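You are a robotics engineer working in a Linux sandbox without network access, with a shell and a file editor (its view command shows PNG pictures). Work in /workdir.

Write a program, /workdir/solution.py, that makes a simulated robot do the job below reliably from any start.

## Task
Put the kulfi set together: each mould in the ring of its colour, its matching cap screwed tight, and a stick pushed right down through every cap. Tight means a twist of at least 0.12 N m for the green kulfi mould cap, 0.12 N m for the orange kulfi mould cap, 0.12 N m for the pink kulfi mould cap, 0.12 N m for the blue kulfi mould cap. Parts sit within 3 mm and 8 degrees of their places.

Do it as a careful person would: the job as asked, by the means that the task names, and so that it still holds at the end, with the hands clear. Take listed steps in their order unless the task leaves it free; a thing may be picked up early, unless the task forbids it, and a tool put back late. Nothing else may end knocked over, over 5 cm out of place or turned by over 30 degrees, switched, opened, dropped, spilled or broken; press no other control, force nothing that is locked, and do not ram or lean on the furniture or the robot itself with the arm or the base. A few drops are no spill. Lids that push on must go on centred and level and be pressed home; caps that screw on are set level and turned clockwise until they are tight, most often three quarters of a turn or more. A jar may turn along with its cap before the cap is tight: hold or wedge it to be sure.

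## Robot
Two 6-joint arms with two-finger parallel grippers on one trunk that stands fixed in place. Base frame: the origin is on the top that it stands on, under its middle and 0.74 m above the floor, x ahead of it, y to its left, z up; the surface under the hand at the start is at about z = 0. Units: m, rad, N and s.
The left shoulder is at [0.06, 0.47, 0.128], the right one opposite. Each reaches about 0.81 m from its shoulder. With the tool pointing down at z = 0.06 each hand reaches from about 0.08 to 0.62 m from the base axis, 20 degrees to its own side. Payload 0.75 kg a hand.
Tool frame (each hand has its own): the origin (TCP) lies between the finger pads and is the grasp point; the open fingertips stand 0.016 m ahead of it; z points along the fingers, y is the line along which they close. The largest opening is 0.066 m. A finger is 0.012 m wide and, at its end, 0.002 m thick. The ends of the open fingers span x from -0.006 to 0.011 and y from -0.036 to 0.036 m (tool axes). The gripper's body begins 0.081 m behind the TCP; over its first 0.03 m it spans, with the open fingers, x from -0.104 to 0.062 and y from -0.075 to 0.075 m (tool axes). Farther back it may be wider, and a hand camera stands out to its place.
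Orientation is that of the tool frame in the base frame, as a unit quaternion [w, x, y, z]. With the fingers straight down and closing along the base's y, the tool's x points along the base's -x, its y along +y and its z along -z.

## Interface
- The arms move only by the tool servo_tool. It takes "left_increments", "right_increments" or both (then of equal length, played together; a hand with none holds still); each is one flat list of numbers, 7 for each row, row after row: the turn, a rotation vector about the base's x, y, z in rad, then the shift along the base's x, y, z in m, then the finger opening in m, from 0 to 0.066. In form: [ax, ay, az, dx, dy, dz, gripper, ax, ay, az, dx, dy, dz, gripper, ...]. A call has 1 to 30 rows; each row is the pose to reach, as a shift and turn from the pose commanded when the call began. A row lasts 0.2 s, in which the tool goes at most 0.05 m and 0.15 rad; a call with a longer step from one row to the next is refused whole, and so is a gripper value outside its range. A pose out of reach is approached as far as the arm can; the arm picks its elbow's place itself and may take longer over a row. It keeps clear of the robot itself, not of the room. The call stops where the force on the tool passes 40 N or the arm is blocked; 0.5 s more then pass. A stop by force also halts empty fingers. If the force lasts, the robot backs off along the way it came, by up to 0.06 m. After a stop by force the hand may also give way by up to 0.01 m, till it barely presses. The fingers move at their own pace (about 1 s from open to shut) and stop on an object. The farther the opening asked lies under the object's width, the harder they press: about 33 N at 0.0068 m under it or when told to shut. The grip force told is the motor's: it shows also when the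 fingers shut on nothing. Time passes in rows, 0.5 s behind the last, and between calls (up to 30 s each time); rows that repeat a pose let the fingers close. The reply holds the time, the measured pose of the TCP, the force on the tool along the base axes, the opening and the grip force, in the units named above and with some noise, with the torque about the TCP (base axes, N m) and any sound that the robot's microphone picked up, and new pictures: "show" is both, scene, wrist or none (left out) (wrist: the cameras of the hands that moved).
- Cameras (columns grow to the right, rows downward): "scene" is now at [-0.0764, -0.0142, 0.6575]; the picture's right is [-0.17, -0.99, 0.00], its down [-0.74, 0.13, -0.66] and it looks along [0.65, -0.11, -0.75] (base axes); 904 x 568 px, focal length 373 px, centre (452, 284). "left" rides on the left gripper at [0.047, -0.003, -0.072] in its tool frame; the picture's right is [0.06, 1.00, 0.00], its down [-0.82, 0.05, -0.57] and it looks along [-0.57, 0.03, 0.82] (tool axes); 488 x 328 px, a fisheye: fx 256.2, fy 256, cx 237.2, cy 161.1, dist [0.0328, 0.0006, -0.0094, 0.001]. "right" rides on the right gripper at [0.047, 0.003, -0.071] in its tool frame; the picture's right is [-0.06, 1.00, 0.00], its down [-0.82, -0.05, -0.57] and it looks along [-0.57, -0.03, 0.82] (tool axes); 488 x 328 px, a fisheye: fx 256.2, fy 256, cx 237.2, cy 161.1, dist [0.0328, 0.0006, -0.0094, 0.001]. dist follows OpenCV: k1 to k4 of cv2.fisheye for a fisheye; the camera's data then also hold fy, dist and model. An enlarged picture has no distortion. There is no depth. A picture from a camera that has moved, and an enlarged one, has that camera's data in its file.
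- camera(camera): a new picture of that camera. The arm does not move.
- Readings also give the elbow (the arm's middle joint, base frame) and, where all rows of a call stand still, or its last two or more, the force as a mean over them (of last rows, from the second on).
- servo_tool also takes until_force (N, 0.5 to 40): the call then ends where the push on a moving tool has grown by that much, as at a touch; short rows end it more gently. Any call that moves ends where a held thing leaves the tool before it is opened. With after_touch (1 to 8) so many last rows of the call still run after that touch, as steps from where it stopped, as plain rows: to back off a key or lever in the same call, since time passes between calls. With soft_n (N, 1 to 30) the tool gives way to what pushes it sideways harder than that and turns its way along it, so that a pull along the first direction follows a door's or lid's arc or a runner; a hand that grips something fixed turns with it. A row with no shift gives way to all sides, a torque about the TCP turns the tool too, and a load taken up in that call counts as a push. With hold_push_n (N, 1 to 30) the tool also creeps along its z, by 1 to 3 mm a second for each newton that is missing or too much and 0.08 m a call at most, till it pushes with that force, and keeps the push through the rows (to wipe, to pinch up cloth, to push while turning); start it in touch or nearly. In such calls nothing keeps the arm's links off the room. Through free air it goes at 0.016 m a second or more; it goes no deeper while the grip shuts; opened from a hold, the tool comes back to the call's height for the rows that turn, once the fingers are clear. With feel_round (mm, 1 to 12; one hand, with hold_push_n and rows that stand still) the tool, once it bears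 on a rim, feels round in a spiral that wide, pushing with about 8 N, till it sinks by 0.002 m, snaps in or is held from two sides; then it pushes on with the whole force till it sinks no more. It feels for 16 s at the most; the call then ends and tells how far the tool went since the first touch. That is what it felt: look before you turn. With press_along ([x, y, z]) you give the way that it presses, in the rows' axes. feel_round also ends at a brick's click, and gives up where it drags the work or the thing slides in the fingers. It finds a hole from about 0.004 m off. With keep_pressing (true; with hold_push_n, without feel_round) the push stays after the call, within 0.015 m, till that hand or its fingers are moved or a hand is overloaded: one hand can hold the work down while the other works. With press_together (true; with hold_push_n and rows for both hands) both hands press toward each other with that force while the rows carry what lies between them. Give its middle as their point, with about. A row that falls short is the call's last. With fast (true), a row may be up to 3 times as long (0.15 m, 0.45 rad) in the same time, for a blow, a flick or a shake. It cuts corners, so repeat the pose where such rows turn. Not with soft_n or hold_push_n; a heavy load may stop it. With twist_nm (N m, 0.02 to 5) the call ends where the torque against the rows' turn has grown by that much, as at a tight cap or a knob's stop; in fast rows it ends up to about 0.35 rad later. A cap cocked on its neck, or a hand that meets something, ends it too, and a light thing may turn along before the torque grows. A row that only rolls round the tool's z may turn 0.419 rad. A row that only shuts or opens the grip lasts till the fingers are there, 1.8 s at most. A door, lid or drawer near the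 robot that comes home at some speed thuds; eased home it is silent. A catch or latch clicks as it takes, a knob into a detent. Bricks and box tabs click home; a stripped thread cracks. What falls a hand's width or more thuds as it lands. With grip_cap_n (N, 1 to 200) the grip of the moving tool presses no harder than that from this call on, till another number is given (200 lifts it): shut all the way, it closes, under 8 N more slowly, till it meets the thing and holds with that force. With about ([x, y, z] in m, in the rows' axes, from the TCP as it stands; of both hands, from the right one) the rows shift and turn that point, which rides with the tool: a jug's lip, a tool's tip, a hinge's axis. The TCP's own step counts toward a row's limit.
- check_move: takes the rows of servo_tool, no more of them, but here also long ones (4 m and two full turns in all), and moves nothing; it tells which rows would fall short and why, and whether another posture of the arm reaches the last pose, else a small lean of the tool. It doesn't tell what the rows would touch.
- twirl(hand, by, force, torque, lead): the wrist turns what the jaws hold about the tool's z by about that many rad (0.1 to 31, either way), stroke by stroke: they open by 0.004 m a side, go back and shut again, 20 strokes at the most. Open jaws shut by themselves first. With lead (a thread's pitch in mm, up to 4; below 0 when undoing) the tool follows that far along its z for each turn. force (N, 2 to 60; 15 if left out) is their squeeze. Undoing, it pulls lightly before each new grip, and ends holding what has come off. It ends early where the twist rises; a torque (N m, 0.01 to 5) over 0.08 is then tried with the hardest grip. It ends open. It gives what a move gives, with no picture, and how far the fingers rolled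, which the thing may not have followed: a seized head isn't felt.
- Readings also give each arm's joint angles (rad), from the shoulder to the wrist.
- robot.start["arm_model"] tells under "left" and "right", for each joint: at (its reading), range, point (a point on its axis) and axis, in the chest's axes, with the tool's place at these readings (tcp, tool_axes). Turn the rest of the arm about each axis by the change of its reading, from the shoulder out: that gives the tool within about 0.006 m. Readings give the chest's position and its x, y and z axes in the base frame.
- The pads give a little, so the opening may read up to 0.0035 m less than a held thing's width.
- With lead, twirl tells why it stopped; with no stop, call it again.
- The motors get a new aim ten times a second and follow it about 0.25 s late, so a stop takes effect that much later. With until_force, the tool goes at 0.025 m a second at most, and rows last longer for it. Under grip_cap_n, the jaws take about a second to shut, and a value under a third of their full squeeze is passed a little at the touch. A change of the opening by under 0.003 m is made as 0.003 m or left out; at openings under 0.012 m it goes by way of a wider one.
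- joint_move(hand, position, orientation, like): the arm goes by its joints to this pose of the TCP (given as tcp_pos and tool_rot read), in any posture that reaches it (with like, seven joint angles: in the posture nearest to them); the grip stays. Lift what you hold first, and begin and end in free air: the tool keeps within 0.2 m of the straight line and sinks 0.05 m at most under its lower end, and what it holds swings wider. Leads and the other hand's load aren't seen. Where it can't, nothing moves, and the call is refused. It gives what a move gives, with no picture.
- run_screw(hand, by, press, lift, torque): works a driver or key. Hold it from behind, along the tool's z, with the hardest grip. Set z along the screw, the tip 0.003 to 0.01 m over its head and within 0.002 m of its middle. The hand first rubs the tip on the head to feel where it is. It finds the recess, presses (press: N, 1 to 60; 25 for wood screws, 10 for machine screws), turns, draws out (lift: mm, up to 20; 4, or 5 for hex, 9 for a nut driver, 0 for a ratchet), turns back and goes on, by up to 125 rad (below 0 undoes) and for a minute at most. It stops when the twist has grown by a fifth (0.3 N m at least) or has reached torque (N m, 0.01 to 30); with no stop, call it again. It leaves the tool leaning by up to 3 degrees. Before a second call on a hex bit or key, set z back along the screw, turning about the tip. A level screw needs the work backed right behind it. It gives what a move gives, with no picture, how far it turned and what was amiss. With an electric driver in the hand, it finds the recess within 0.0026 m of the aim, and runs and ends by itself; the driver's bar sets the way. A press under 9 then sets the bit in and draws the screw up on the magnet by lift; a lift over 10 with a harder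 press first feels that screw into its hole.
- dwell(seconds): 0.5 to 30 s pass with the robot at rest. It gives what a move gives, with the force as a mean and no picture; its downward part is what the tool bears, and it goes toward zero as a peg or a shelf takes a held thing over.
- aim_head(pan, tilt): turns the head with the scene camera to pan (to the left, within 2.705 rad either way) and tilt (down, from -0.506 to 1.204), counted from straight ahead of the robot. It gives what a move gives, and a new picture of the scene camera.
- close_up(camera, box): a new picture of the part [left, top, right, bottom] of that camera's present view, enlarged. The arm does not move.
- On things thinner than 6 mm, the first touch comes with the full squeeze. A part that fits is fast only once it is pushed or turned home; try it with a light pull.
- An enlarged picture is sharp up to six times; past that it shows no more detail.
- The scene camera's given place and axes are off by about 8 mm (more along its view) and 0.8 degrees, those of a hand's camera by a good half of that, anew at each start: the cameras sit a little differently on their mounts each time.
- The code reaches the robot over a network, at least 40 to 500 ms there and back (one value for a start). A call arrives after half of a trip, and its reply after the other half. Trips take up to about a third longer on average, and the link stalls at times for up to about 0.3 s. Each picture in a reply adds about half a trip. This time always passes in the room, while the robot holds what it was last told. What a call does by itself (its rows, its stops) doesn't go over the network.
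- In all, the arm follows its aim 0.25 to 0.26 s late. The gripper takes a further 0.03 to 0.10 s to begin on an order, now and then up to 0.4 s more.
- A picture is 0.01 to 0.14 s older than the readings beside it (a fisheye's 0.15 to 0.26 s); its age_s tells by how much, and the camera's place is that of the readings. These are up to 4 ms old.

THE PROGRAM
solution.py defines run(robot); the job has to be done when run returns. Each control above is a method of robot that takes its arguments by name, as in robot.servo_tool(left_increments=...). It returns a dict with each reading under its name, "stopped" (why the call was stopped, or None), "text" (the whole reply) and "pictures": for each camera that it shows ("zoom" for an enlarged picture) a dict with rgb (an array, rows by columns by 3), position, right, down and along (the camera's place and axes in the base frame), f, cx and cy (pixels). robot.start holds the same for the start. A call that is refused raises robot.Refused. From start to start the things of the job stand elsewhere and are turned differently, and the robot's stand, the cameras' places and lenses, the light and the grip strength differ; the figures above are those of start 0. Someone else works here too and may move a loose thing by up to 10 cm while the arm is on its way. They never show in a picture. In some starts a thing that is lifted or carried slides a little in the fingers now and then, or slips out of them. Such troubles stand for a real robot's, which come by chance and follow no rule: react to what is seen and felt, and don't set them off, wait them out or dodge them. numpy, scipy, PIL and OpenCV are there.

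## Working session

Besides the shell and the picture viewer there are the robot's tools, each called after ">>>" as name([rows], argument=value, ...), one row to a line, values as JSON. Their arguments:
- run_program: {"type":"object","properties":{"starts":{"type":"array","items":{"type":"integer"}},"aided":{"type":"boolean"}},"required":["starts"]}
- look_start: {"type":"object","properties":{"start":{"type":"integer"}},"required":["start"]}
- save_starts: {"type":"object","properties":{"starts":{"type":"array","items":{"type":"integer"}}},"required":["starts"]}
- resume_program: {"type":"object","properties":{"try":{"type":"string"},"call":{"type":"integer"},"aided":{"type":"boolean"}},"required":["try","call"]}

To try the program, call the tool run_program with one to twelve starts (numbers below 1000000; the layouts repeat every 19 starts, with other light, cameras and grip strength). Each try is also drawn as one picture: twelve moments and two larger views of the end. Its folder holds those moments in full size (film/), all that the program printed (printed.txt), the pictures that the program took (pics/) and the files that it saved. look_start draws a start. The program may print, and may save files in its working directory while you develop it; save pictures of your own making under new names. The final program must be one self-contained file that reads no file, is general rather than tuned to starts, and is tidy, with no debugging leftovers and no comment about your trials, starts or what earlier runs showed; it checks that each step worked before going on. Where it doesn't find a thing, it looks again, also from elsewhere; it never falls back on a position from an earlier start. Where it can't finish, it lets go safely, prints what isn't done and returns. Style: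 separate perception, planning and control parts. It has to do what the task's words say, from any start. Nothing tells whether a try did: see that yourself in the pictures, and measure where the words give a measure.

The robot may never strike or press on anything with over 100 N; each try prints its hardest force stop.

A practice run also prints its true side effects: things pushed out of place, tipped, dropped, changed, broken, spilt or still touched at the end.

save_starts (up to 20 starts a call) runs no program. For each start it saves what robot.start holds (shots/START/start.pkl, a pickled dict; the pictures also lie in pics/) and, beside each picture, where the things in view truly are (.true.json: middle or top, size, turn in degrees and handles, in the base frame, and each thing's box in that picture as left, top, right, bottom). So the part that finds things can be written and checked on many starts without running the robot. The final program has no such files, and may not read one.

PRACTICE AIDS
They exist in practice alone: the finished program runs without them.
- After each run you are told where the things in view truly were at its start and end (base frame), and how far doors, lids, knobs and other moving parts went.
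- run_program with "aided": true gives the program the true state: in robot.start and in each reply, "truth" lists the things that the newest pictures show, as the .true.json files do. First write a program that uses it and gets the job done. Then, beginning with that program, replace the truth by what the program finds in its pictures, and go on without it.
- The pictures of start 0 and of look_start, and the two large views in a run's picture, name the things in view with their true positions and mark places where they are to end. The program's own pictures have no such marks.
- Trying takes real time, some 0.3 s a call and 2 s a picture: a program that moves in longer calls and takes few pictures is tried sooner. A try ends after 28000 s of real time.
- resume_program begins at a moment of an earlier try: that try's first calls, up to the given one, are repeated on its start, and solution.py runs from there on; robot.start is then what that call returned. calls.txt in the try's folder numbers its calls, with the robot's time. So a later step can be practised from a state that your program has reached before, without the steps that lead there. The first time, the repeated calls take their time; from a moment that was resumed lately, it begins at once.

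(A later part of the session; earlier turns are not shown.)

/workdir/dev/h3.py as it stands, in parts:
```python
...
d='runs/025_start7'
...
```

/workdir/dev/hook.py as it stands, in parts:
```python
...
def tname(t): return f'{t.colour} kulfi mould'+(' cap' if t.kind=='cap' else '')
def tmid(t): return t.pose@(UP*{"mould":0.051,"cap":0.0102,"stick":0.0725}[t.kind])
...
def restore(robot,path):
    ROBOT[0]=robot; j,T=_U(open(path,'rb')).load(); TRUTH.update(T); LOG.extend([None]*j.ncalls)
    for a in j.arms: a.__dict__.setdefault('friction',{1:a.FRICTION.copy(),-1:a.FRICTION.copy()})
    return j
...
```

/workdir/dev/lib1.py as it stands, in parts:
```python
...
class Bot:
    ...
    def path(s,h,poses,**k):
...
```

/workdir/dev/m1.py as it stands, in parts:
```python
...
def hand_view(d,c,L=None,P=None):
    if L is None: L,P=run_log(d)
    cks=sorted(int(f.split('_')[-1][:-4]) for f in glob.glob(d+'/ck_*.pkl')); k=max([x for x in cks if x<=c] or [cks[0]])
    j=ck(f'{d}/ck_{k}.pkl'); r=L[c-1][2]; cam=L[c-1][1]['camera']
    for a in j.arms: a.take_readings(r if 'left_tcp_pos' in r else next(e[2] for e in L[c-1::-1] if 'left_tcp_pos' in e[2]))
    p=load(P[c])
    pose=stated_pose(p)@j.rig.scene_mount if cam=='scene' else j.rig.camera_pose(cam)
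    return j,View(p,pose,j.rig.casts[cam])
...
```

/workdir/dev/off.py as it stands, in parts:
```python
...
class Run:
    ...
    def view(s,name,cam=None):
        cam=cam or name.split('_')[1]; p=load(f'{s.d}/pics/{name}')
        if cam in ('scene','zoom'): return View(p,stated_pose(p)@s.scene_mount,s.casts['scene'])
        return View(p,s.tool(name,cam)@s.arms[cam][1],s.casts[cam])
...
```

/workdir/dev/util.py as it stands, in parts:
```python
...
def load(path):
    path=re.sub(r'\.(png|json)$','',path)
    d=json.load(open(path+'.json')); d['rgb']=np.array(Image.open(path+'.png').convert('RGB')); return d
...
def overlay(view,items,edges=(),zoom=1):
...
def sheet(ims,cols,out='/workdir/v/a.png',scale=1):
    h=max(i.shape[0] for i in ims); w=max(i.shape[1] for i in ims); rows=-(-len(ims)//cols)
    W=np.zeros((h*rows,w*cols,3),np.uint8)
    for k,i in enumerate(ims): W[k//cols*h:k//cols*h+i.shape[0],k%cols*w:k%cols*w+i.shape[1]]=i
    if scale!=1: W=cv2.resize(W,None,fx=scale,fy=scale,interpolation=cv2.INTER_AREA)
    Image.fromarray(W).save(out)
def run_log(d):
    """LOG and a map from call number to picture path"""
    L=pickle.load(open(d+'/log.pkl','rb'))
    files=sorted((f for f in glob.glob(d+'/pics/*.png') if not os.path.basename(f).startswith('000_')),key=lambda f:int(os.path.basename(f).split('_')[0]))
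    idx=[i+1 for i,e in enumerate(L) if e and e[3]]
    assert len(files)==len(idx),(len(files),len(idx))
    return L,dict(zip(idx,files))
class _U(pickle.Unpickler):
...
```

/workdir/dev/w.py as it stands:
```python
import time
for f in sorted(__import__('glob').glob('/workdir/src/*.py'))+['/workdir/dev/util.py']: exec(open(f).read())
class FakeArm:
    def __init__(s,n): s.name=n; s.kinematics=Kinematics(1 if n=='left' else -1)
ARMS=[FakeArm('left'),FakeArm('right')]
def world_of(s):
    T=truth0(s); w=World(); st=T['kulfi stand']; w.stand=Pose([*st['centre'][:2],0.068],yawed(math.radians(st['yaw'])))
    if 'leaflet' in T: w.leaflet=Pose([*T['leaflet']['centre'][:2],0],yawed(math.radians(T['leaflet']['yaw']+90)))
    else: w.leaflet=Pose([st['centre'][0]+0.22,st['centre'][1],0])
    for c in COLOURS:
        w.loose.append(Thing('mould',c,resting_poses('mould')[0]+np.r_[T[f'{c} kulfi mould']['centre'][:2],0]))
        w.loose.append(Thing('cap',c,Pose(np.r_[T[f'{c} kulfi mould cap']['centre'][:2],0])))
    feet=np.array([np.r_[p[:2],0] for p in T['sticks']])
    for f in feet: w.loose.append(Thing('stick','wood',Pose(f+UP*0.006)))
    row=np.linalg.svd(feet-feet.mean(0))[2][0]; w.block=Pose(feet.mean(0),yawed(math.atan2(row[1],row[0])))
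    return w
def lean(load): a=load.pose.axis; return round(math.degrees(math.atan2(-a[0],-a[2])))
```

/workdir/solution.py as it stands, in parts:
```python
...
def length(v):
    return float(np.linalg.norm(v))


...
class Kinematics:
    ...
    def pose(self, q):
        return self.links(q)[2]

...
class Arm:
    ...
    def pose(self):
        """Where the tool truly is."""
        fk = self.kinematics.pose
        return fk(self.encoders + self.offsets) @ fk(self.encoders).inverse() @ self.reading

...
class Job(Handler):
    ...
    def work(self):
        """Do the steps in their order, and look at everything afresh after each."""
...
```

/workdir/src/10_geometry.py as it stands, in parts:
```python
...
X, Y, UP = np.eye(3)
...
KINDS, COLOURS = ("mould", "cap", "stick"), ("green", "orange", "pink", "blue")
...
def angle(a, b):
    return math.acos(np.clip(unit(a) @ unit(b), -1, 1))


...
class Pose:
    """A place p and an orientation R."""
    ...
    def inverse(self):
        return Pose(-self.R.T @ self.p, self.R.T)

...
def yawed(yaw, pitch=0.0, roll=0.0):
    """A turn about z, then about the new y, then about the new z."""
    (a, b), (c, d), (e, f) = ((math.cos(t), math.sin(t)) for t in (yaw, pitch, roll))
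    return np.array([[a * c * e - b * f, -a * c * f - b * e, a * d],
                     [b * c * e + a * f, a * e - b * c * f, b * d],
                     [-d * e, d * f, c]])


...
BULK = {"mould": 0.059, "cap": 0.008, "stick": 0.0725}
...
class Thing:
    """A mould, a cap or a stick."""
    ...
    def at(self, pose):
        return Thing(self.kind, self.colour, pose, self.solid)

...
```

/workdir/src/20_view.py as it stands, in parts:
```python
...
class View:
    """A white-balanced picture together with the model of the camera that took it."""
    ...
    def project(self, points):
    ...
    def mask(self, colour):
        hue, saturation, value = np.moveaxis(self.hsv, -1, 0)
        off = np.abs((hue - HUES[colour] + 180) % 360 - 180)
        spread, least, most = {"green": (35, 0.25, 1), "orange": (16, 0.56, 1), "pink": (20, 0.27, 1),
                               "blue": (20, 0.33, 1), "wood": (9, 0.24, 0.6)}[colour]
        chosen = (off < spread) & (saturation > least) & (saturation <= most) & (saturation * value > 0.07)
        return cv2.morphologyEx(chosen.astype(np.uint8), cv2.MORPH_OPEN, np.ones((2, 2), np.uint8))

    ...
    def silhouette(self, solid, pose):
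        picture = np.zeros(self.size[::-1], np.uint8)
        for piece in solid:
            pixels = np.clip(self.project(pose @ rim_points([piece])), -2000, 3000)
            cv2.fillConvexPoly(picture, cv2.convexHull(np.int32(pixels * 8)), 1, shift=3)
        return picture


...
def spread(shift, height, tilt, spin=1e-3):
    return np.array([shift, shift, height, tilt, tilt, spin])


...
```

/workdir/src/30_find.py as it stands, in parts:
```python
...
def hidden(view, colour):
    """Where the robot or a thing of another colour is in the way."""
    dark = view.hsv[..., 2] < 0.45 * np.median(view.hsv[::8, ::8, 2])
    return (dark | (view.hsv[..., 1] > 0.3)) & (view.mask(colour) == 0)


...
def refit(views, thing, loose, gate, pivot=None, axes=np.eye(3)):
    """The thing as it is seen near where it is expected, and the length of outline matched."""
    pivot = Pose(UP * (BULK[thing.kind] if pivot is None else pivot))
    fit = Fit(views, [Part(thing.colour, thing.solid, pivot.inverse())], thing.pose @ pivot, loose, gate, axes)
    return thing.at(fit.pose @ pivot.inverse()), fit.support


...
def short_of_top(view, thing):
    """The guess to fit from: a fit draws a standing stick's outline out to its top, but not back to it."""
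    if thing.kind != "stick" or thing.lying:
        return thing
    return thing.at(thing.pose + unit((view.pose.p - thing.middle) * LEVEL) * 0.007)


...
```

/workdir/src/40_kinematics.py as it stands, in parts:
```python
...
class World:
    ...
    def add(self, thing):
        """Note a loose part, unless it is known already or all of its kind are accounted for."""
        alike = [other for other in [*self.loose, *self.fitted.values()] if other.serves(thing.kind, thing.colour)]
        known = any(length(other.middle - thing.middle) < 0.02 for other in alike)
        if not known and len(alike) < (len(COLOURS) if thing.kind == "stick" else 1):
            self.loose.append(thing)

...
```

View /workdir/v/a.png

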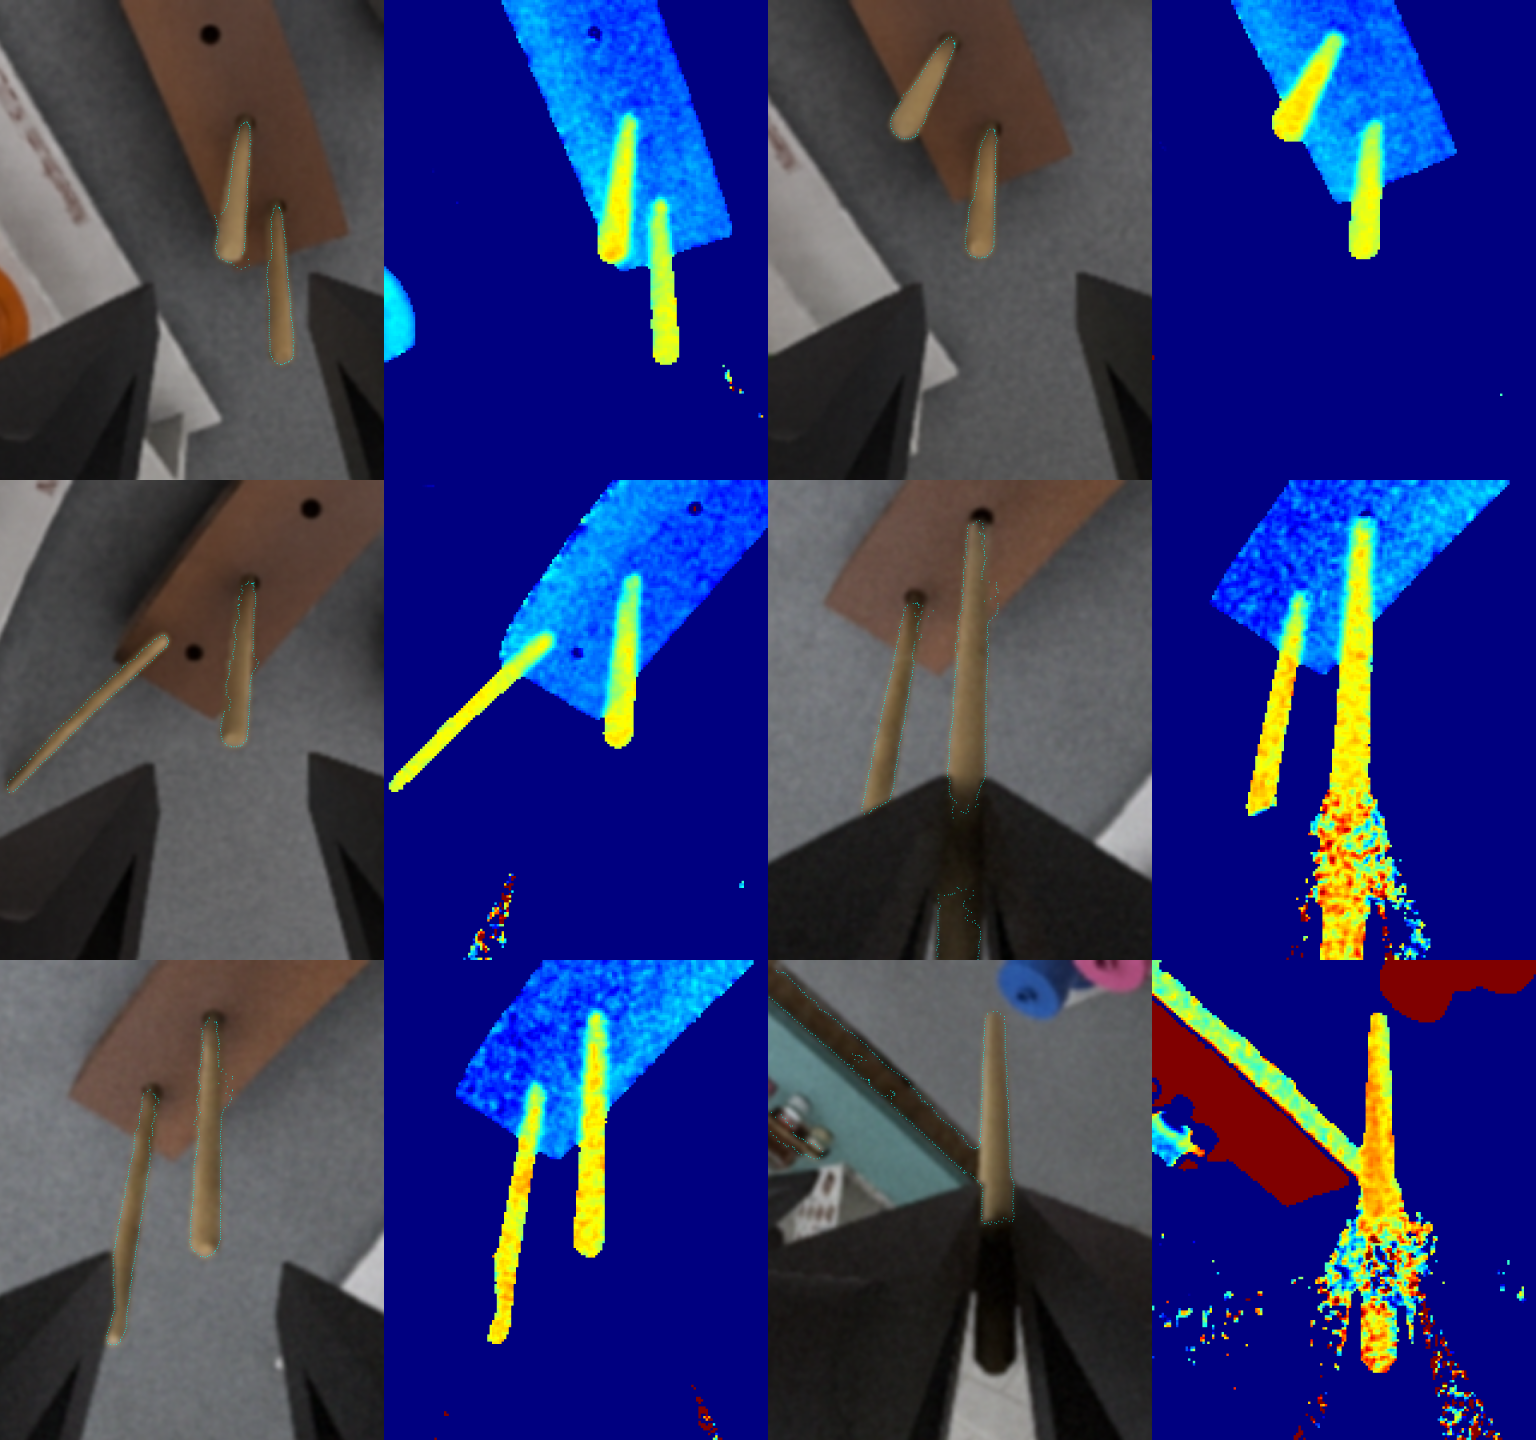

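```bash
cd /workdir && cat dev/replay.py; nproc; ls -d runs/02[5-9]_* runs/03*_* | while read d; do [ -f $d/log.pkl ] && echo -n "$d($(grep -c ' err (' $d/printed.txt)) "; done
```

```text
# usage: replay.py rundir start [first_call]  -- feeds logged replies to the present solution.py
import sys,os
os.chdir('/tmp')
exec(open('/workdir/solution.py').read()); _Uh=_U
exec(open('/workdir/dev/util.py').read().replace('class _U','class _U2').replace('_U(open','_U2(open'))
d='/workdir/'+sys.argv[1]; L,P=run_log(d)
class Over(BaseException): pass
class Mock:
    class Refused(Exception): pass
    def __init__(s): s.i=0; s.start=pickle.load(open(f'/workdir/shots/{sys.argv[2]}/start.pkl','rb'))
    def __getattr__(s,name):
        def f(**k):
            for skip in range(4):
                n,_,r,p,_=L[s.i+skip]
                if n==name: break
            else: print('mismatch at',s.i+1,name,L[s.i][0]); raise Over
            s.i+=skip+1; r=dict(r)
            if p: r['pictures']={p[0]:load(P[s.i])}
            return r
        return f
try: run(Mock())
except Over: pass
2
runs/025_start7(171) runs/026_start20(76) runs/026_start22(80) runs/026_start25(76) runs/026_start27(89) runs/026_start31(73) runs/026_start33(77) runs/026_start34(78) runs/026_start37(84) runs/026_start38(76) runs/026_start47(71) runs/026_start55(78) runs/026_start59(80) runs/027_start19(101) runs/027_start21(129) runs/027_start23(113) runs/027_start29(135) runs/027_start30(132) runs/027_start32(119) runs/027_start35(157) runs/027_start36(139) runs/027_start56(100) runs/027_start63(107) runs/027_start65(99) runs/027_start66(97) runs/028_start80(78) runs/028_start81(81) runs/028_start82(84) runs/028_start83(76) runs/028_start84(83) runs/028_start85(76) runs/028_start86(82) runs/028_start87(76) runs/028_start89(77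) runs/028_start90(77) runs/028_start92(79) runs/028_start93(79) runs/032_start132(79) runs/032_start133(111) runs/032_start135(90) runs/032_start137(99) runs/032_start139(107) runs/032_start141(95) runs/032_start143(92) runs/032_start145(91) 
```

```bash
cd /workdir && mkdir -p /tmp/ds && cat > dev/collect.py <<'EOF'
# replay a hooked run from its first checkpoint and record every confirm() call
import sys,os,io,contextlib,inspect as _ins
D='/workdir/'+sys.argv[1]; os.makedirs('/tmp/rp',exist_ok=True); os.chdir('/tmp/rp')
exec(open(D+'/solution.py').read()); DEADLINE=1e18
exec(open('/workdir/dev/util.py').read().replace('class _U','class _U2').replace('_U(open','_U2(open'))
L,P=run_log(D); REC=[]
checkpoint=lambda *a:None; save=lambda:None
class Over(BaseException): pass
class Mock:
    class Refused(Exception): pass
    def __getattr__(s,name):
        def f(**k):
            i=len(LOG)
            if i>=len(L) or L[i][0]!=name: print('mismatch at',i+1,name,file=sys.stderr); raise Over
            r=dict(L[i][2])
            if L[i][3]: r['pictures']={L[i][3][0]:load(P[i+1])}
            return r
        return f
for line in open(D+'/printed.txt'):
    if line.startswith('STAGE {'): STAGE.update(eval(line[6:]))
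_c=_confirm
def confirm(views,thing,loose,gate,pivot=None,axes=np.eye(3)):
    r=_c(views,thing,loose,gate,pivot,axes); n=len(LOG); v=views[0]; cam=L[n-1][1]['camera']
    fr=_ins.currentframe().f_back; t=fr.f_locals.get('thing') or thing
    T=min(TRUTH.get('sticks',[]),key=lambda s:length(s['centre']-tmid(t)),default=None) if t.kind=='stick' else TRUTH.get(tname(t))
    arm=JOB.rig.arms[cam]
    REC.append(dict(run=os.path.basename(D),call=n,path=P[n],cam=(v.pose.p,v.pose.R),cast=JOB.rig.casts[cam],kind=t.kind,colour=t.colour,guess=(t.pose.p.copy(),t.pose.R.copy()),
        loose=loose,gate=gate,pivot=pivot,axes=axes,caller=fr.f_code.co_name,truth=T,old=r and (r.p,r.R),tool=(arm.pose.p,arm.pose.R),gap=arm.gap))
    return r
first=min(int(f.split('_')[-1][:-4]) for f in glob.glob(D+'/ck_*.pkl'))
JOB=restore(Mock(),f'{D}/ck_{first}.pkl')
with contextlib.redirect_stdout(io.StringIO()):
    try: JOB.work()
    except (Over,Abort): pass
pickle.dump(REC,open('/tmp/ds/'+os.path.basename(D)+'.pkl','wb')); print(D,len(REC),len(LOG),len(L))
EOF
export OMP_NUM_THREADS=1 OPENBLAS_NUM_THREADS=1; time python dev/collect.py runs/032_start145
```

```text
/workdir/runs/032_start145 91 844 845
real	2m1.301s
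user	1m59.795s
sys	0m1.400s
```

```bash
cd /workdir && export OMP_NUM_THREADS=1 OPENBLAS_NUM_THREADS=1; (ls -d runs/032_* | grep -v 145; ls -d runs/028_*; ls -d runs/027_*) | nohup xargs -P 2 -n 1 python dev/collect.py > /tmp/collect.log 2>&1 &
sleep 2
```

```text
(no output)
```

```bash
cd /workdir && cat > dev/ds.py <<'EOF'
exec(open('/workdir/dev/w.py').read())
def records(pat='*'):
    return [r for f in sorted(glob.glob(f'/tmp/ds/{pat}.pkl')) for r in pickle.load(open(f,'rb'))]
def rview(r): return View(load(r['path']),Pose(*r['cam']),r['cast'])
def rthing(r):
    t=Thing(r['kind'],r['colour'],Pose(*r['guess'])); return t
def mm(v): return (np.asarray(v)*1e3).round(1)
def err(r,pose):
    if not pose or not r['truth']: return None
    mid=pose@(UP*{"mould":0.051,"cap":0.0102,"stick":0.0725}[r['kind']])
    return mm(mid-r['truth']['centre']).tolist(),round(math.degrees(angle(pose.axis,UP))),r['truth']['tilt']
def find(R,run,call): return [r for r in R if r['run'].endswith(f'start{run}') and r['call']==call]
def crop(v,im,pose,kind,zoom,size=(420,420)):
    c=(v.project(pose@(UP*BULK[kind]))*zoom).astype(int); w,h=size
    x=int(np.clip(c[0]-w//2,0,max(im.shape[1]-w,0))); y=int(np.clip(c[1]-h//2,0,max(im.shape[0]-h,0)))
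    return np.ascontiguousarray(im[y:y+h,x:x+w])
EOF
cat > /tmp/t.py <<'EOF'
exec(open('/workdir/dev/ds.py').read())
R=records('032_start145'); ims=[]
for c in (684,747,758,729):
    r=find(R,145,c)[0]; v=rview(r); t=rthing(r)
    g=short_of_top(v,t); t0=time.time(); s,sup=refit([v],g,r['loose'],r['gate']); print(c,sup,time.time()-t0,r['truth'])
    for x in (t,s): ims.append(crop(v,overlay(v,[(x.solid,x.pose)],['wood'],3),t.pose,'stick',3,(360,420)))
sheet(ims,4)
EOF
python /tmp/t.py; cat /tmp/collect.log
```

```text
684 0.017776814672282783 0.030194520950317383 {'name': 'kulfi stick', 'centre': [0.12, 0.032, 0.078], 'size': [0.006, 0.006, 0.145], 'yaw': -94.0, 'tilt': 4, 'foot_top_z': [0.006, 0.151]}
747 0.024321548601223545 0.02498459815979004 {'name': 'kulfi stick', 'centre': [0.12, 0.032, 0.078], 'size': [0.006, 0.006, 0.145], 'yaw': -94.0, 'tilt': 4, 'foot_top_z': [0.006, 0.151]}
758 0.03368335354829253 0.0294954776763916 {'name': 'kulfi stick', 'centre': [0.12, 0.032, 0.078], 'size': [0.006, 0.006, 0.145], 'yaw': -94.0, 'tilt': 4, 'foot_top_z': [0.006, 0.151]}
729 0.2197230339727588 0.026195287704467773 {'name': 'kulfi stick', 'centre': [0.147, 0.129, 0.025], 'size': [0.006, 0.006, 0.145], 'yaw': -52.0, 'tilt': 72, 'foot_top_z': [-0.001, 0.051]}
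```

View /workdir/v/a.png

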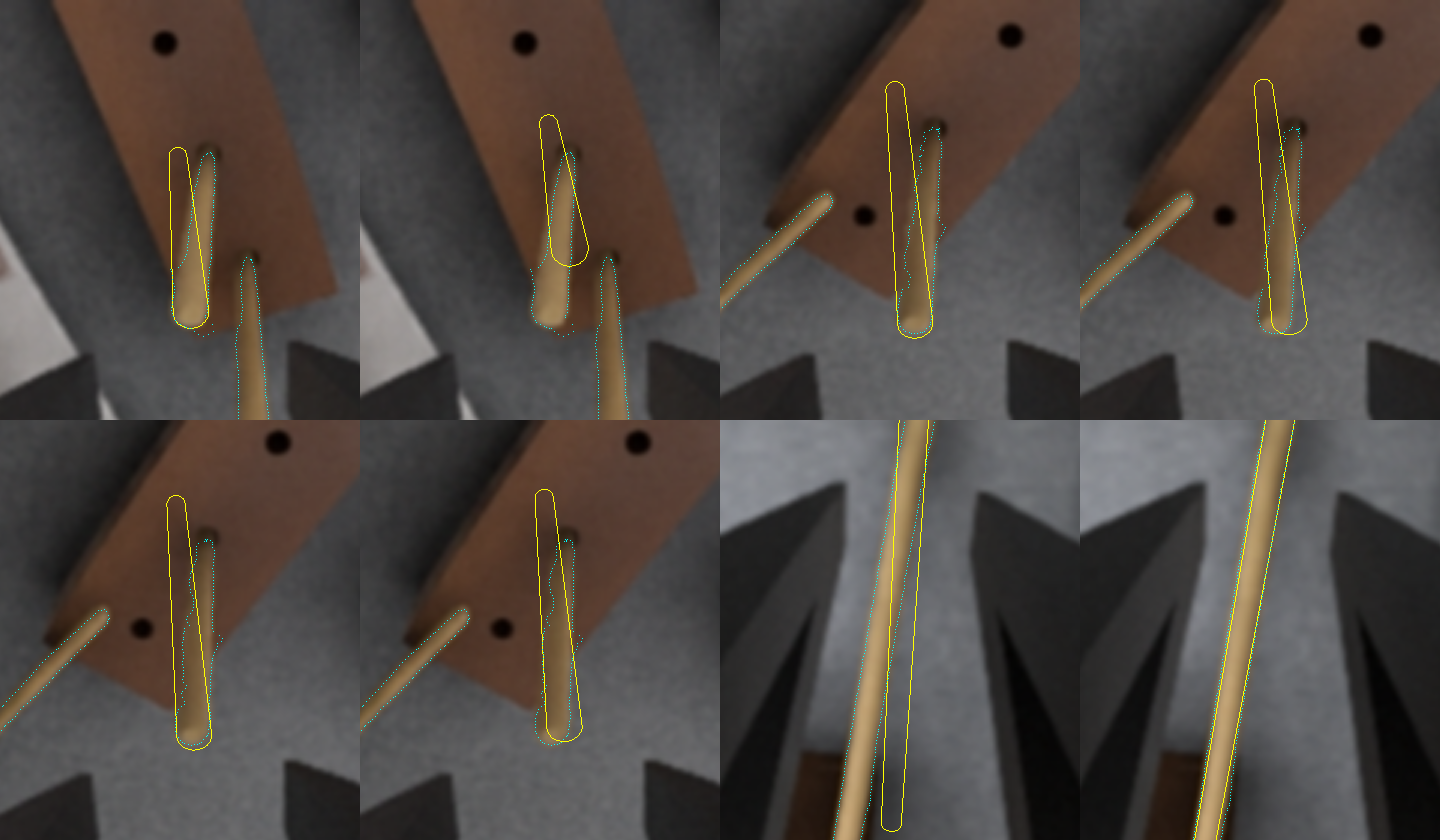

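```bash
sleep 560; cat /tmp/collect.log
```

```text
/workdir/runs/032_start132 79 768 769
/workdir/runs/032_start133 111 912 912
/workdir/runs/032_start137 99 874 875
/workdir/runs/032_start135 90 1255 1255
/workdir/runs/032_start139 107 957 958
/workdir/runs/032_start141 95 866 867
/workdir/runs/032_start143 92 834 835
/workdir/runs/028_start80 78 773 774
```

```bash
cd /workdir && cat > dev/q1.py <<'EOF'
exec(open('/workdir/dev/ds.py').read())
def leak(v,t):
    fat=[(r0+0.004,h0-0.004,r1+0.004,h1+0.004) for r0,h0,r1,h1 in t.solid]
    thin=[(r0+0.0015,h0-0.0015,r1+0.0015,h1+0.0015) for r0,h0,r1,h1 in t.solid]
    band=(v.silhouette(fat,t.pose)>0)&(v.silhouette(thin,t.pose)==0); m=v.mask(t.colour)>0
    return np.count_nonzero(band&m)/max(1,np.count_nonzero(band))
out=[]
for r in records(sys.argv[1]):
    if not r['old']: continue
    v=rview(r); t=rthing(r).at(Pose(*r['old']))
    sil=v.silhouette(t.solid,t.pose)>0; m=v.mask(t.colour)>0
    share=np.count_nonzero(sil&m)/max(1,np.count_nonzero(sil&~hidden(v,t.colour)))
    out.append((r['kind'],r['caller'],r['run'][-6:],r['call'],round(leak(v,t),2),round(share,2),err(r,t.pose)))
for k in KINDS:
    for c in ('grasp','check_load'):
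        o=sorted([x for x in out if x[:2]==(k,c)],key=lambda x:-x[4]); print(k,c,len(o),'leak pct',np.percentile([x[4] for x in o],[50,90,99]))
        for x in o[:10]: print('   ',x[2:])
EOF
export OMP_NUM_THREADS=1; time python dev/q1.py '032*'
```

```text
mould grasp 166 leak pct [0.     0.01   0.3575]
    ('art133', 807, np.float64(0.57), np.float64(0.95), ([-20.7, -22.3, -22.9], 0, 85))
    ('art133', 810, np.float64(0.39), np.float64(0.93), ([-18.2, -23.2, -21.7], 0, 85))
    ('art133', 206, np.float64(0.34), np.float64(0.99), ([14.6, -9.2, -27.1], 81, 134))
    ('art133', 209, np.float64(0.34), np.float64(0.99), ([8.9, -15.7, -27.4], 84, 134))
    ('art133', 839, np.float64(0.34), np.float64(0.97), ([-29.6, 18.3, -32.7], 0, 108))
    ('art133', 842, np.float64(0.26), np.float64(0.9), ([-28.7, 15.0, -33.1], 0, 108))
    ('art132', 224, np.float64(0.07), np.float64(0.99), ([-3.7, 0.2, -2.5], 179, 180))
    ('art133', 894, np.float64(0.05), np.float64(0.83), ([-12.3, -18.7, 3.5], 68, 87))
    ('art139', 259, np.float64(0.05), np.float64(0.99), ([-3.1, -2.2, -3.6], 91, 90))
    ('art133', 97, np.float64(0.04), np.float64(0.97), ([-1.2, 3.9, -0.5], 110, 110))
mould check_load 155 leak pct [0.03   0.08   0.2046]
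    ('art133', 851, np.float64(0.3), np.float64(0.92), ([-8.0, -4.3, -21.6], 11, 82))
    ('art133', 889, np.float64(0.21), np.float64(0.94), ([-4.2, 6.1, -7.1], 64, 87))
    ('art133', 818, np.float64(0.2), np.float64(0.82), ([-18.5, -40.3, -13.8], 13, 79))
    ('art133', 822, np.float64(0.15), np.float64(0.81), ([-6.3, 36.3, -24.0], 4, 91))
    ('art132', 119, np.float64(0.11), np.float64(1.0), ([1.7, -8.9, -2.7], 110, 110))
    ('art133', 218, np.float64(0.11), np.float64(0.95), ([-10.4, 2.3, -9.6], 79, 100))
    ('art137', 212, np.float64(0.11), np.float64(0.99), ([4.0, 0.5, -2.2], 1, 2))
    ('art139', 202, np.float64(0.11), np.float64(1.0), ([-2.1, 1.2, -1.5], 0, 1))
    ('art141', 171, np.float64(0.11), np.float64(1.0), ([-1.7, 2.3, -1.7], 4, 1))
    ('art143', 121, np.float64(0.11), np.float64(1.0), ([2.1, -9.7, -3.6], 110, 110))
cap grasp 103 leak pct [0. 0. 0.]
    ('art132', 274, np.float64(0.0), np.float64(1.0), ([-3.7, -1.0, -3.0], 0, 0))
    ('art132', 277, np.float64(0.0), np.float64(0.99), ([-3.6, -0.7, -2.1], 0, 0))
    ('art132', 350, np.float64(0.0), np.float64(1.0), ([-2.6, 0.2, -3.7], 0, 0))
    ('art132', 353, np.float64(0.0), np.float64(1.0), ([-2.4, 0.3, -2.5], 0, 0))
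    ('art132', 428, np.float64(0.0), np.float64(1.0), ([-2.6, -0.2, -2.1], 0, 0))
    ('art132', 431, np.float64(0.0), np.float64(1.0), ([-3.0, -0.1, -1.5], 0, 0))
    ('art132', 503, np.float64(0.0), np.float64(1.0), ([-3.0, -0.8, -2.5], 0, 0))
    ('art132', 506, np.float64(0.0), np.float64(1.0), ([-3.2, -0.6, -1.2], 0, 0))
    ('art132', 525, np.float64(0.0), np.float64(1.0), ([-3.0, -1.4, -2.4], 0, 0))
    ('art132', 528, np.float64(0.0), np.float64(1.0), ([-3.1, -0.8, -1.4], 0, 0))
cap check_load 110 leak pct [0.   0.1  0.12]
    ('art133', 545, np.float64(0.13), np.float64(0.99), ([-1.7, 2.0, -1.7], 2, 5))
    ('art133', 530, np.float64(0.12), np.float64(0.99), ([-2.1, 1.8, -1.0], 1, 3))
    ('art133', 560, np.float64(0.12), np.float64(0.99), ([-1.6, 2.3, -1.4], 2, 4))
    ('art133', 485, np.float64(0.11), np.float64(0.99), ([-1.9, 1.9, -1.9], 1, 2))
    ('art133', 500, np.float64(0.11), np.float64(0.99), ([-1.7, 2.3, -1.5], 1, 2))
    ('art133', 515, np.float64(0.11), np.float64(0.99), ([-1.6, 2.5, -1.0], 1, 2))
    ('art143', 309, np.float64(0.11), np.float64(0.99), ([-1.0, -0.0, -1.7], 1, 0))
    ('art132', 362, np.float64(0.1), np.float64(0.99), ([-4.7, -0.5, -1.3], 1, 0))
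    ('art133', 417, np.float64(0.1), np.float64(0.99), ([-1.5, 2.2, -1.2], 0, 0))
    ('art135', 516, np.float64(0.1), np.float64(0.99), ([-4.2, -6.8, -1.3], 2, 0))
stick grasp 99 leak pct [0.    0.032 0.09 ]
    ('art145', 603, np.float64(0.09), np.float64(1.0), ([0.1, -2.5, 0.9], 1, 4))
    ('art145', 606, np.float64(0.09), np.float64(0.92), ([-1.1, -0.9, 1.8], 2, 4))
    ('art133', 660, np.float64(0.08), np.float64(1.0), ([-2.1, -0.6, -1.7], 1, 2))
    ('art145', 641, np.float64(0.07), np.float64(0.9), ([0.6, -4.5, 0.8], 1, 4))
    ('art145', 729, np.float64(0.07), np.float64(0.95), ([-2.7, -7.9, -18.4], 98, 72))
    ('art133', 657, np.float64(0.05), np.float64(1.0), ([-2.1, -0.6, -0.6], 1, 2))
    ('art145', 758, np.float64(0.05), np.float64(0.9), ([1.7, -4.6, 1.1], 1, 4))
    ('art145', 794, np.float64(0.05), np.float64(1.0), ([-0.0, 3.6, -14.0], 103, 72))
    ('art132', 698, np.float64(0.04), np.float64(0.99), ([-3.6, -2.8, -3.3], 0, 2))
    ('art145', 761, np.float64(0.04), np.float64(0.95), ([1.3, -4.6, 1.8], 2, 4))
stick check_load 117 leak pct [0.     0.     0.0368]
    ('art139', 918, np.float64(0.04), np.float64(0.98), ([-5.0, -1.9, -0.6], 45, 44))
    ('art145', 806, np.float64(0.04), np.float64(0.92), ([-1.6, 5.3, -5.4], 46, 48))
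    ('art141', 796, np.float64(0.02), np.float64(0.99), ([-1.9, 0.6, -3.2], 0, 0))
    ('art143', 646, np.float64(0.02), np.float64(0.97), ([3.5, 7.6, -4.3], 5, 2))
    ('art133', 665, np.float64(0.01), np.float64(0.99), ([-2.1, 7.9, -7.0], 3, 2))
    ('art133', 731, np.float64(0.01), np.float64(0.84), ([-2.0, -0.8, 1.4], 43, 46))
    ('art139', 737, np.float64(0.01), np.float64(0.99), ([-1.1, 3.4, -6.8], 3, 2))
    ('art141', 793, np.float64(0.01), np.float64(0.98), ([-1.6, 1.2, -3.1], 0, 1))
    ('art141', 848, np.float64(0.01), np.float64(0.96), ([-0.4, 1.3, -4.1], 0, 180))
    ('art143', 779, np.float64(0.01), np.float64(0.99), ([2.6, 4.0, -5.1], 3, 2))
real	0m44.517s
user	0m26.669s
sys	0m1.372s
```

```bash
cd /workdir && cp -r src src_bak_ctx9 && cat > dev/q2.py <<'EOF'
exec(open('/workdir/dev/ds.py').read())
def coverage(view,thing):
    mask=view.mask(thing.colour)>0
    body,near,far=(view.silhouette(np.add(thing.solid,[by,-by,by,by]),thing.pose)>0 for by in (0,0.0015,0.004))
    return np.count_nonzero(body&mask)/max(np.count_nonzero(body&~hidden(view,thing.colour)),1), np.count_nonzero(mask&far&~near)/max(np.count_nonzero(far&~near),1)
R=records('032_start133'); ims=[]
for c in (194,206,209,218,222,807,810,818,822,839,842,851,855,889,894,897):
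    r=find(R,133,c)[0]; v=rview(r); t=rthing(r); t0=time.time()
    first,sup=refit([v],t,r['loose'],r['gate'],r['pivot'],r['axes'])
    piv=Pose(UP*BULK[t.kind]); res=[]
    for tilt,way in [(0,0)]+[(0.7,w) for w in np.arange(6)*math.pi/3]+[(1.4,w) for w in np.arange(6)*math.pi/3+0.5]:
        g=t.at(t.pose@piv@Pose(R=yawed(way,tilt,-way))@piv.inverse())
        s,su=refit([v],g,spread(0.03,0.03,0.5,0.5),0.03); res.append((su,s))
    su,s=max(res,key=lambda e:e[0])
    print(c,'first %.2f'%sup,np.round(coverage(v,first),2),'wide',np.round([x[0] for x in res],2),np.round(coverage(v,s),2),err(r,s.pose),'%.1fs'%(time.time()-t0))
    ims.append(overlay(v,[(s.solid,s.pose)],[],1))
sheet(ims,4,scale=0.8)
EOF
python dev/q2.py; cat /tmp/collect.log | wc -l
```

```text
194 first 0.07 [0.55 0.16] wide [0.03 0.24 0.04 0.09 0.02 0.05 0.24 0.25 0.04 0.08 0.07 0.24 0.24] [0.98 0.  ] ([-2.6, 2.2, -1.9], 134, 134) 1.8s
206 first 0.05 [0.99 0.34] wide [0.06 0.23 0.13 0.07 0.04 0.03 0.23 0.07 0.09 0.05 0.07 0.07 0.24] [0.99 0.01] ([-1.3, 1.7, -1.7], 135, 134) 2.2s
209 first 0.03 [0.99 0.34] wide [0.18 0.2  0.06 0.02 0.04 0.07 0.2  0.06 0.1  0.07 0.05 0.05 0.2 ] [1.   0.03] ([-1.6, 1.2, -1.3], 133, 134) 2.0s
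218 first 0.07 [0.95 0.11] wide [0.06 0.05 0.04 0.07 0.08 0.07 0.03 0.04 0.05 0.02 0.09 0.03 0.03] [0.68 0.01] ([-31.5, 42.0, -15.3], 71, 100) 2.6s
222 first 0.06 [0.93 0.06] wide [0.07 0.16 0.16 0.09 0.07 0.05 0.16 0.03 0.03 0.06 0.07 0.07 0.04] [0.97 0.  ] ([-3.0, 2.2, -2.7], 27, 26) 2.1s
807 first 0.05 [0.95 0.57] wide [0.06 0.1  0.07 0.11 0.11 0.17 0.09 0.08 0.07 0.03 0.18 0.18 0.08] [0.99 0.12] ([-2.0, 2.8, -1.9], 83, 85) 2.1s
810 first 0.03 [0.93 0.39] wide [0.11 0.07 0.05 0.08 0.08 0.08 0.08 0.09 0.03 0.03 0.15 0.11 0.09] [0.98 0.09] ([-2.4, 1.7, 0.3], 83, 85) 2.1s
818 first 0.02 [0.83 0.15] wide [0.03 0.04 0.06 0.04 0.07 0.04 0.04 0.02 0.09 0.03 0.04 0.06 0.03] [0.71 0.06] ([-18.4, -51.3, 13.9], 103, 79) 1.7s
822 first 0.04 [0.81 0.15] wide [0.03 0.03 0.02 0.02 0.04 0.03 0.02 0.05 0.08 0.06 0.07 0.05 0.02] [0.69 0.1 ] ([-15.9, 56.4, 0.3], 90, 91) 1.3s
839 first 0.06 [0.97 0.34] wide [0.04 0.07 0.12 0.15 0.1  0.15 0.07 0.04 0.02 0.17 0.05 0.09 0.07] [0.96 0.11] ([-2.7, 1.8, 3.6], 86, 108) 1.9s
842 first 0.03 [0.9  0.26] wide [0.08 0.03 0.03 0.14 0.14 0.09 0.07 0.1  0.07 0.14 0.04 0.08 0.11] [0.95 0.12] ([-0.3, -0.5, 0.3], 85, 108) 1.9s
851 first 0.04 [0.92 0.3 ] wide [0.11 0.02 0.2  0.11 0.04 0.05 0.01 0.05 0.21 0.03 0.04 0.05 0.07] [0.99 0.08] ([-2.1, 4.7, -2.4], 81, 82) 2.1s
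855 first 0.01 [0.88 0.36] wide [0.08 0.07 0.17 0.12 0.09 0.13 0.01 0.04 0.18 0.06 0.06 0.08 0.04] [0.99 0.05] ([-1.9, 0.9, -2.3], 71, 72) 2.2s
889 first 0.09 [0.94 0.21] wide [0.18 0.23 0.06 0.1  0.02 0.03 0.04 0.22 0.03 0.06 0.02 0.04 0.01] [0.99 0.04] ([-3.1, 0.6, -2.6], 87, 87) 1.4s
894 first 0.07 [0.83 0.05] wide [0.17 0.17 0.17 0.08 0.05 0.07 0.17 0.18 0.06 0.06 0.11 0.08 0.17] [0.99 0.  ] ([-0.2, 3.2, -0.7], 87, 87) 1.5s
897 first 0.06 [0.81 0.04] wide [0.12 0.13 0.13 0.03 0.05 0.12 0.01 0.13 0.04 0.05 0.03 0.04 0.05] [0.98 0.  ] ([0.2, 3.2, -0.8], 86, 87) 1.1s
12
```

View /workdir/v/a.png

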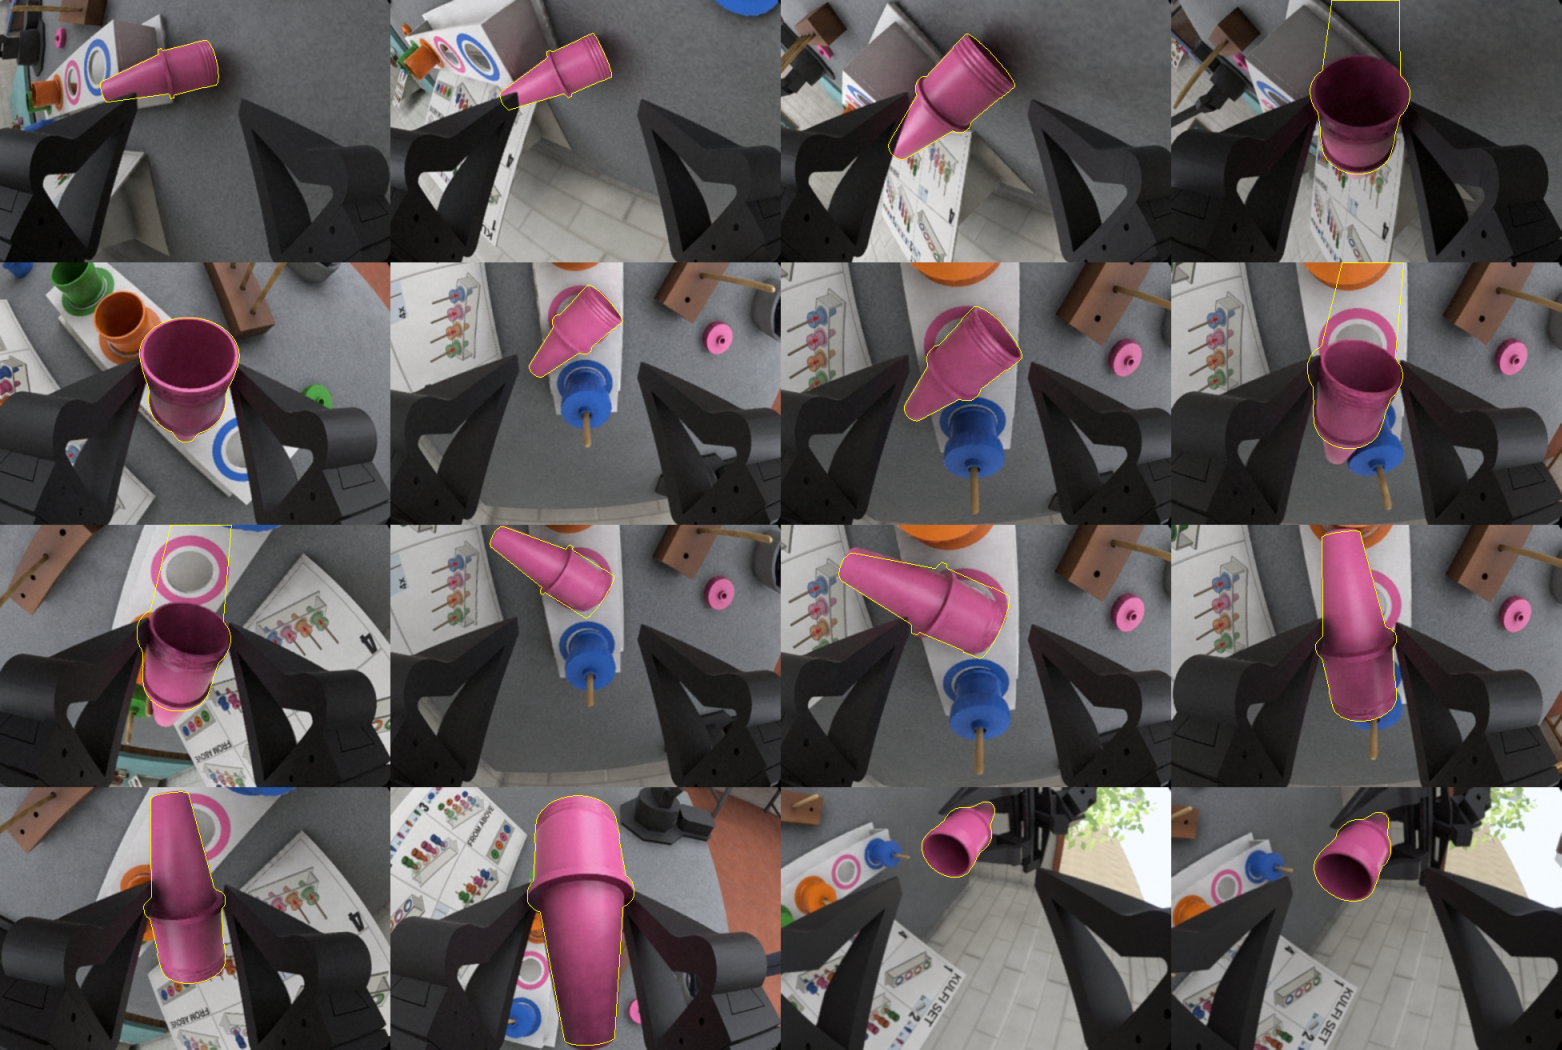

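```bash
cd /workdir && grep -h "  see " runs/02[78]_*/printed.txt runs/032_*/printed.txt | python -c "
import sys,re,numpy as np,collections
D=collections.defaultdict(list)
for l in sys.stdin:
    k='stick' if 'stick' in l else 'cap' if ' cap ' in l else 'mould'
    m=re.search(r'sup ([\d.]+) share ([\d.]+)',l); D[k,'OK' in l].append((float(m[1]),float(m[2])))
for k,v in sorted(D.items()):
    v=np.array(v); print(k,len(v),'sup',np.percentile(v[:,0],[0,1,2,5,10,50]).round(2),'share',np.percentile(v[:,1],[0,1,2,5,10,50]).round(2))
"; sleep 420; cat /tmp/collect.log | tail -22
```

```text
('cap', False) 16 sup [0. 0. 0. 0. 0. 0.] share [0. 0. 0. 0. 0. 0.]
('cap', True) 825 sup [0.03 0.05 0.05 0.06 0.07 0.14] share [0.77 0.94 0.95 0.96 0.98 1.  ]
('mould', False) 9 sup [0.01 0.01 0.01 0.01 0.02 0.02] share [0.55 0.56 0.56 0.59 0.62 0.78]
('mould', True) 1828 sup [0.03 0.06 0.07 0.08 0.1  0.15] share [0.74 0.84 0.9  0.95 0.97 0.99]
('stick', False) 6 sup [0.   0.   0.   0.   0.01 0.02] share [0.   0.03 0.06 0.14 0.28 0.77]
('stick', True) 456 sup [0.03 0.05 0.05 0.06 0.06 0.1 ] share [0.84 0.86 0.89 0.91 0.94 0.97]
/workdir/runs/032_start132 79 768 769
/workdir/runs/032_start133 111 912 912
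/workdir/runs/032_start137 99 874 875
/workdir/runs/032_start135 90 1255 1255
/workdir/runs/032_start139 107 957 958
/workdir/runs/032_start141 95 866 867
/workdir/runs/032_start143 92 834 835
/workdir/runs/028_start80 78 773 774
/workdir/runs/028_start81 81 749 750
/workdir/runs/028_start82 84 762 763
/workdir/runs/028_start83 76 713 714
/workdir/runs/028_start84 83 794 795
/workdir/runs/028_start85 76 704 705
/workdir/runs/028_start86 82 772 773
/workdir/runs/028_start87 76 704 705
/workdir/runs/028_start89 77 745 746
/workdir/runs/028_start90 77 792 793
/workdir/runs/028_start92 79 692 692
```

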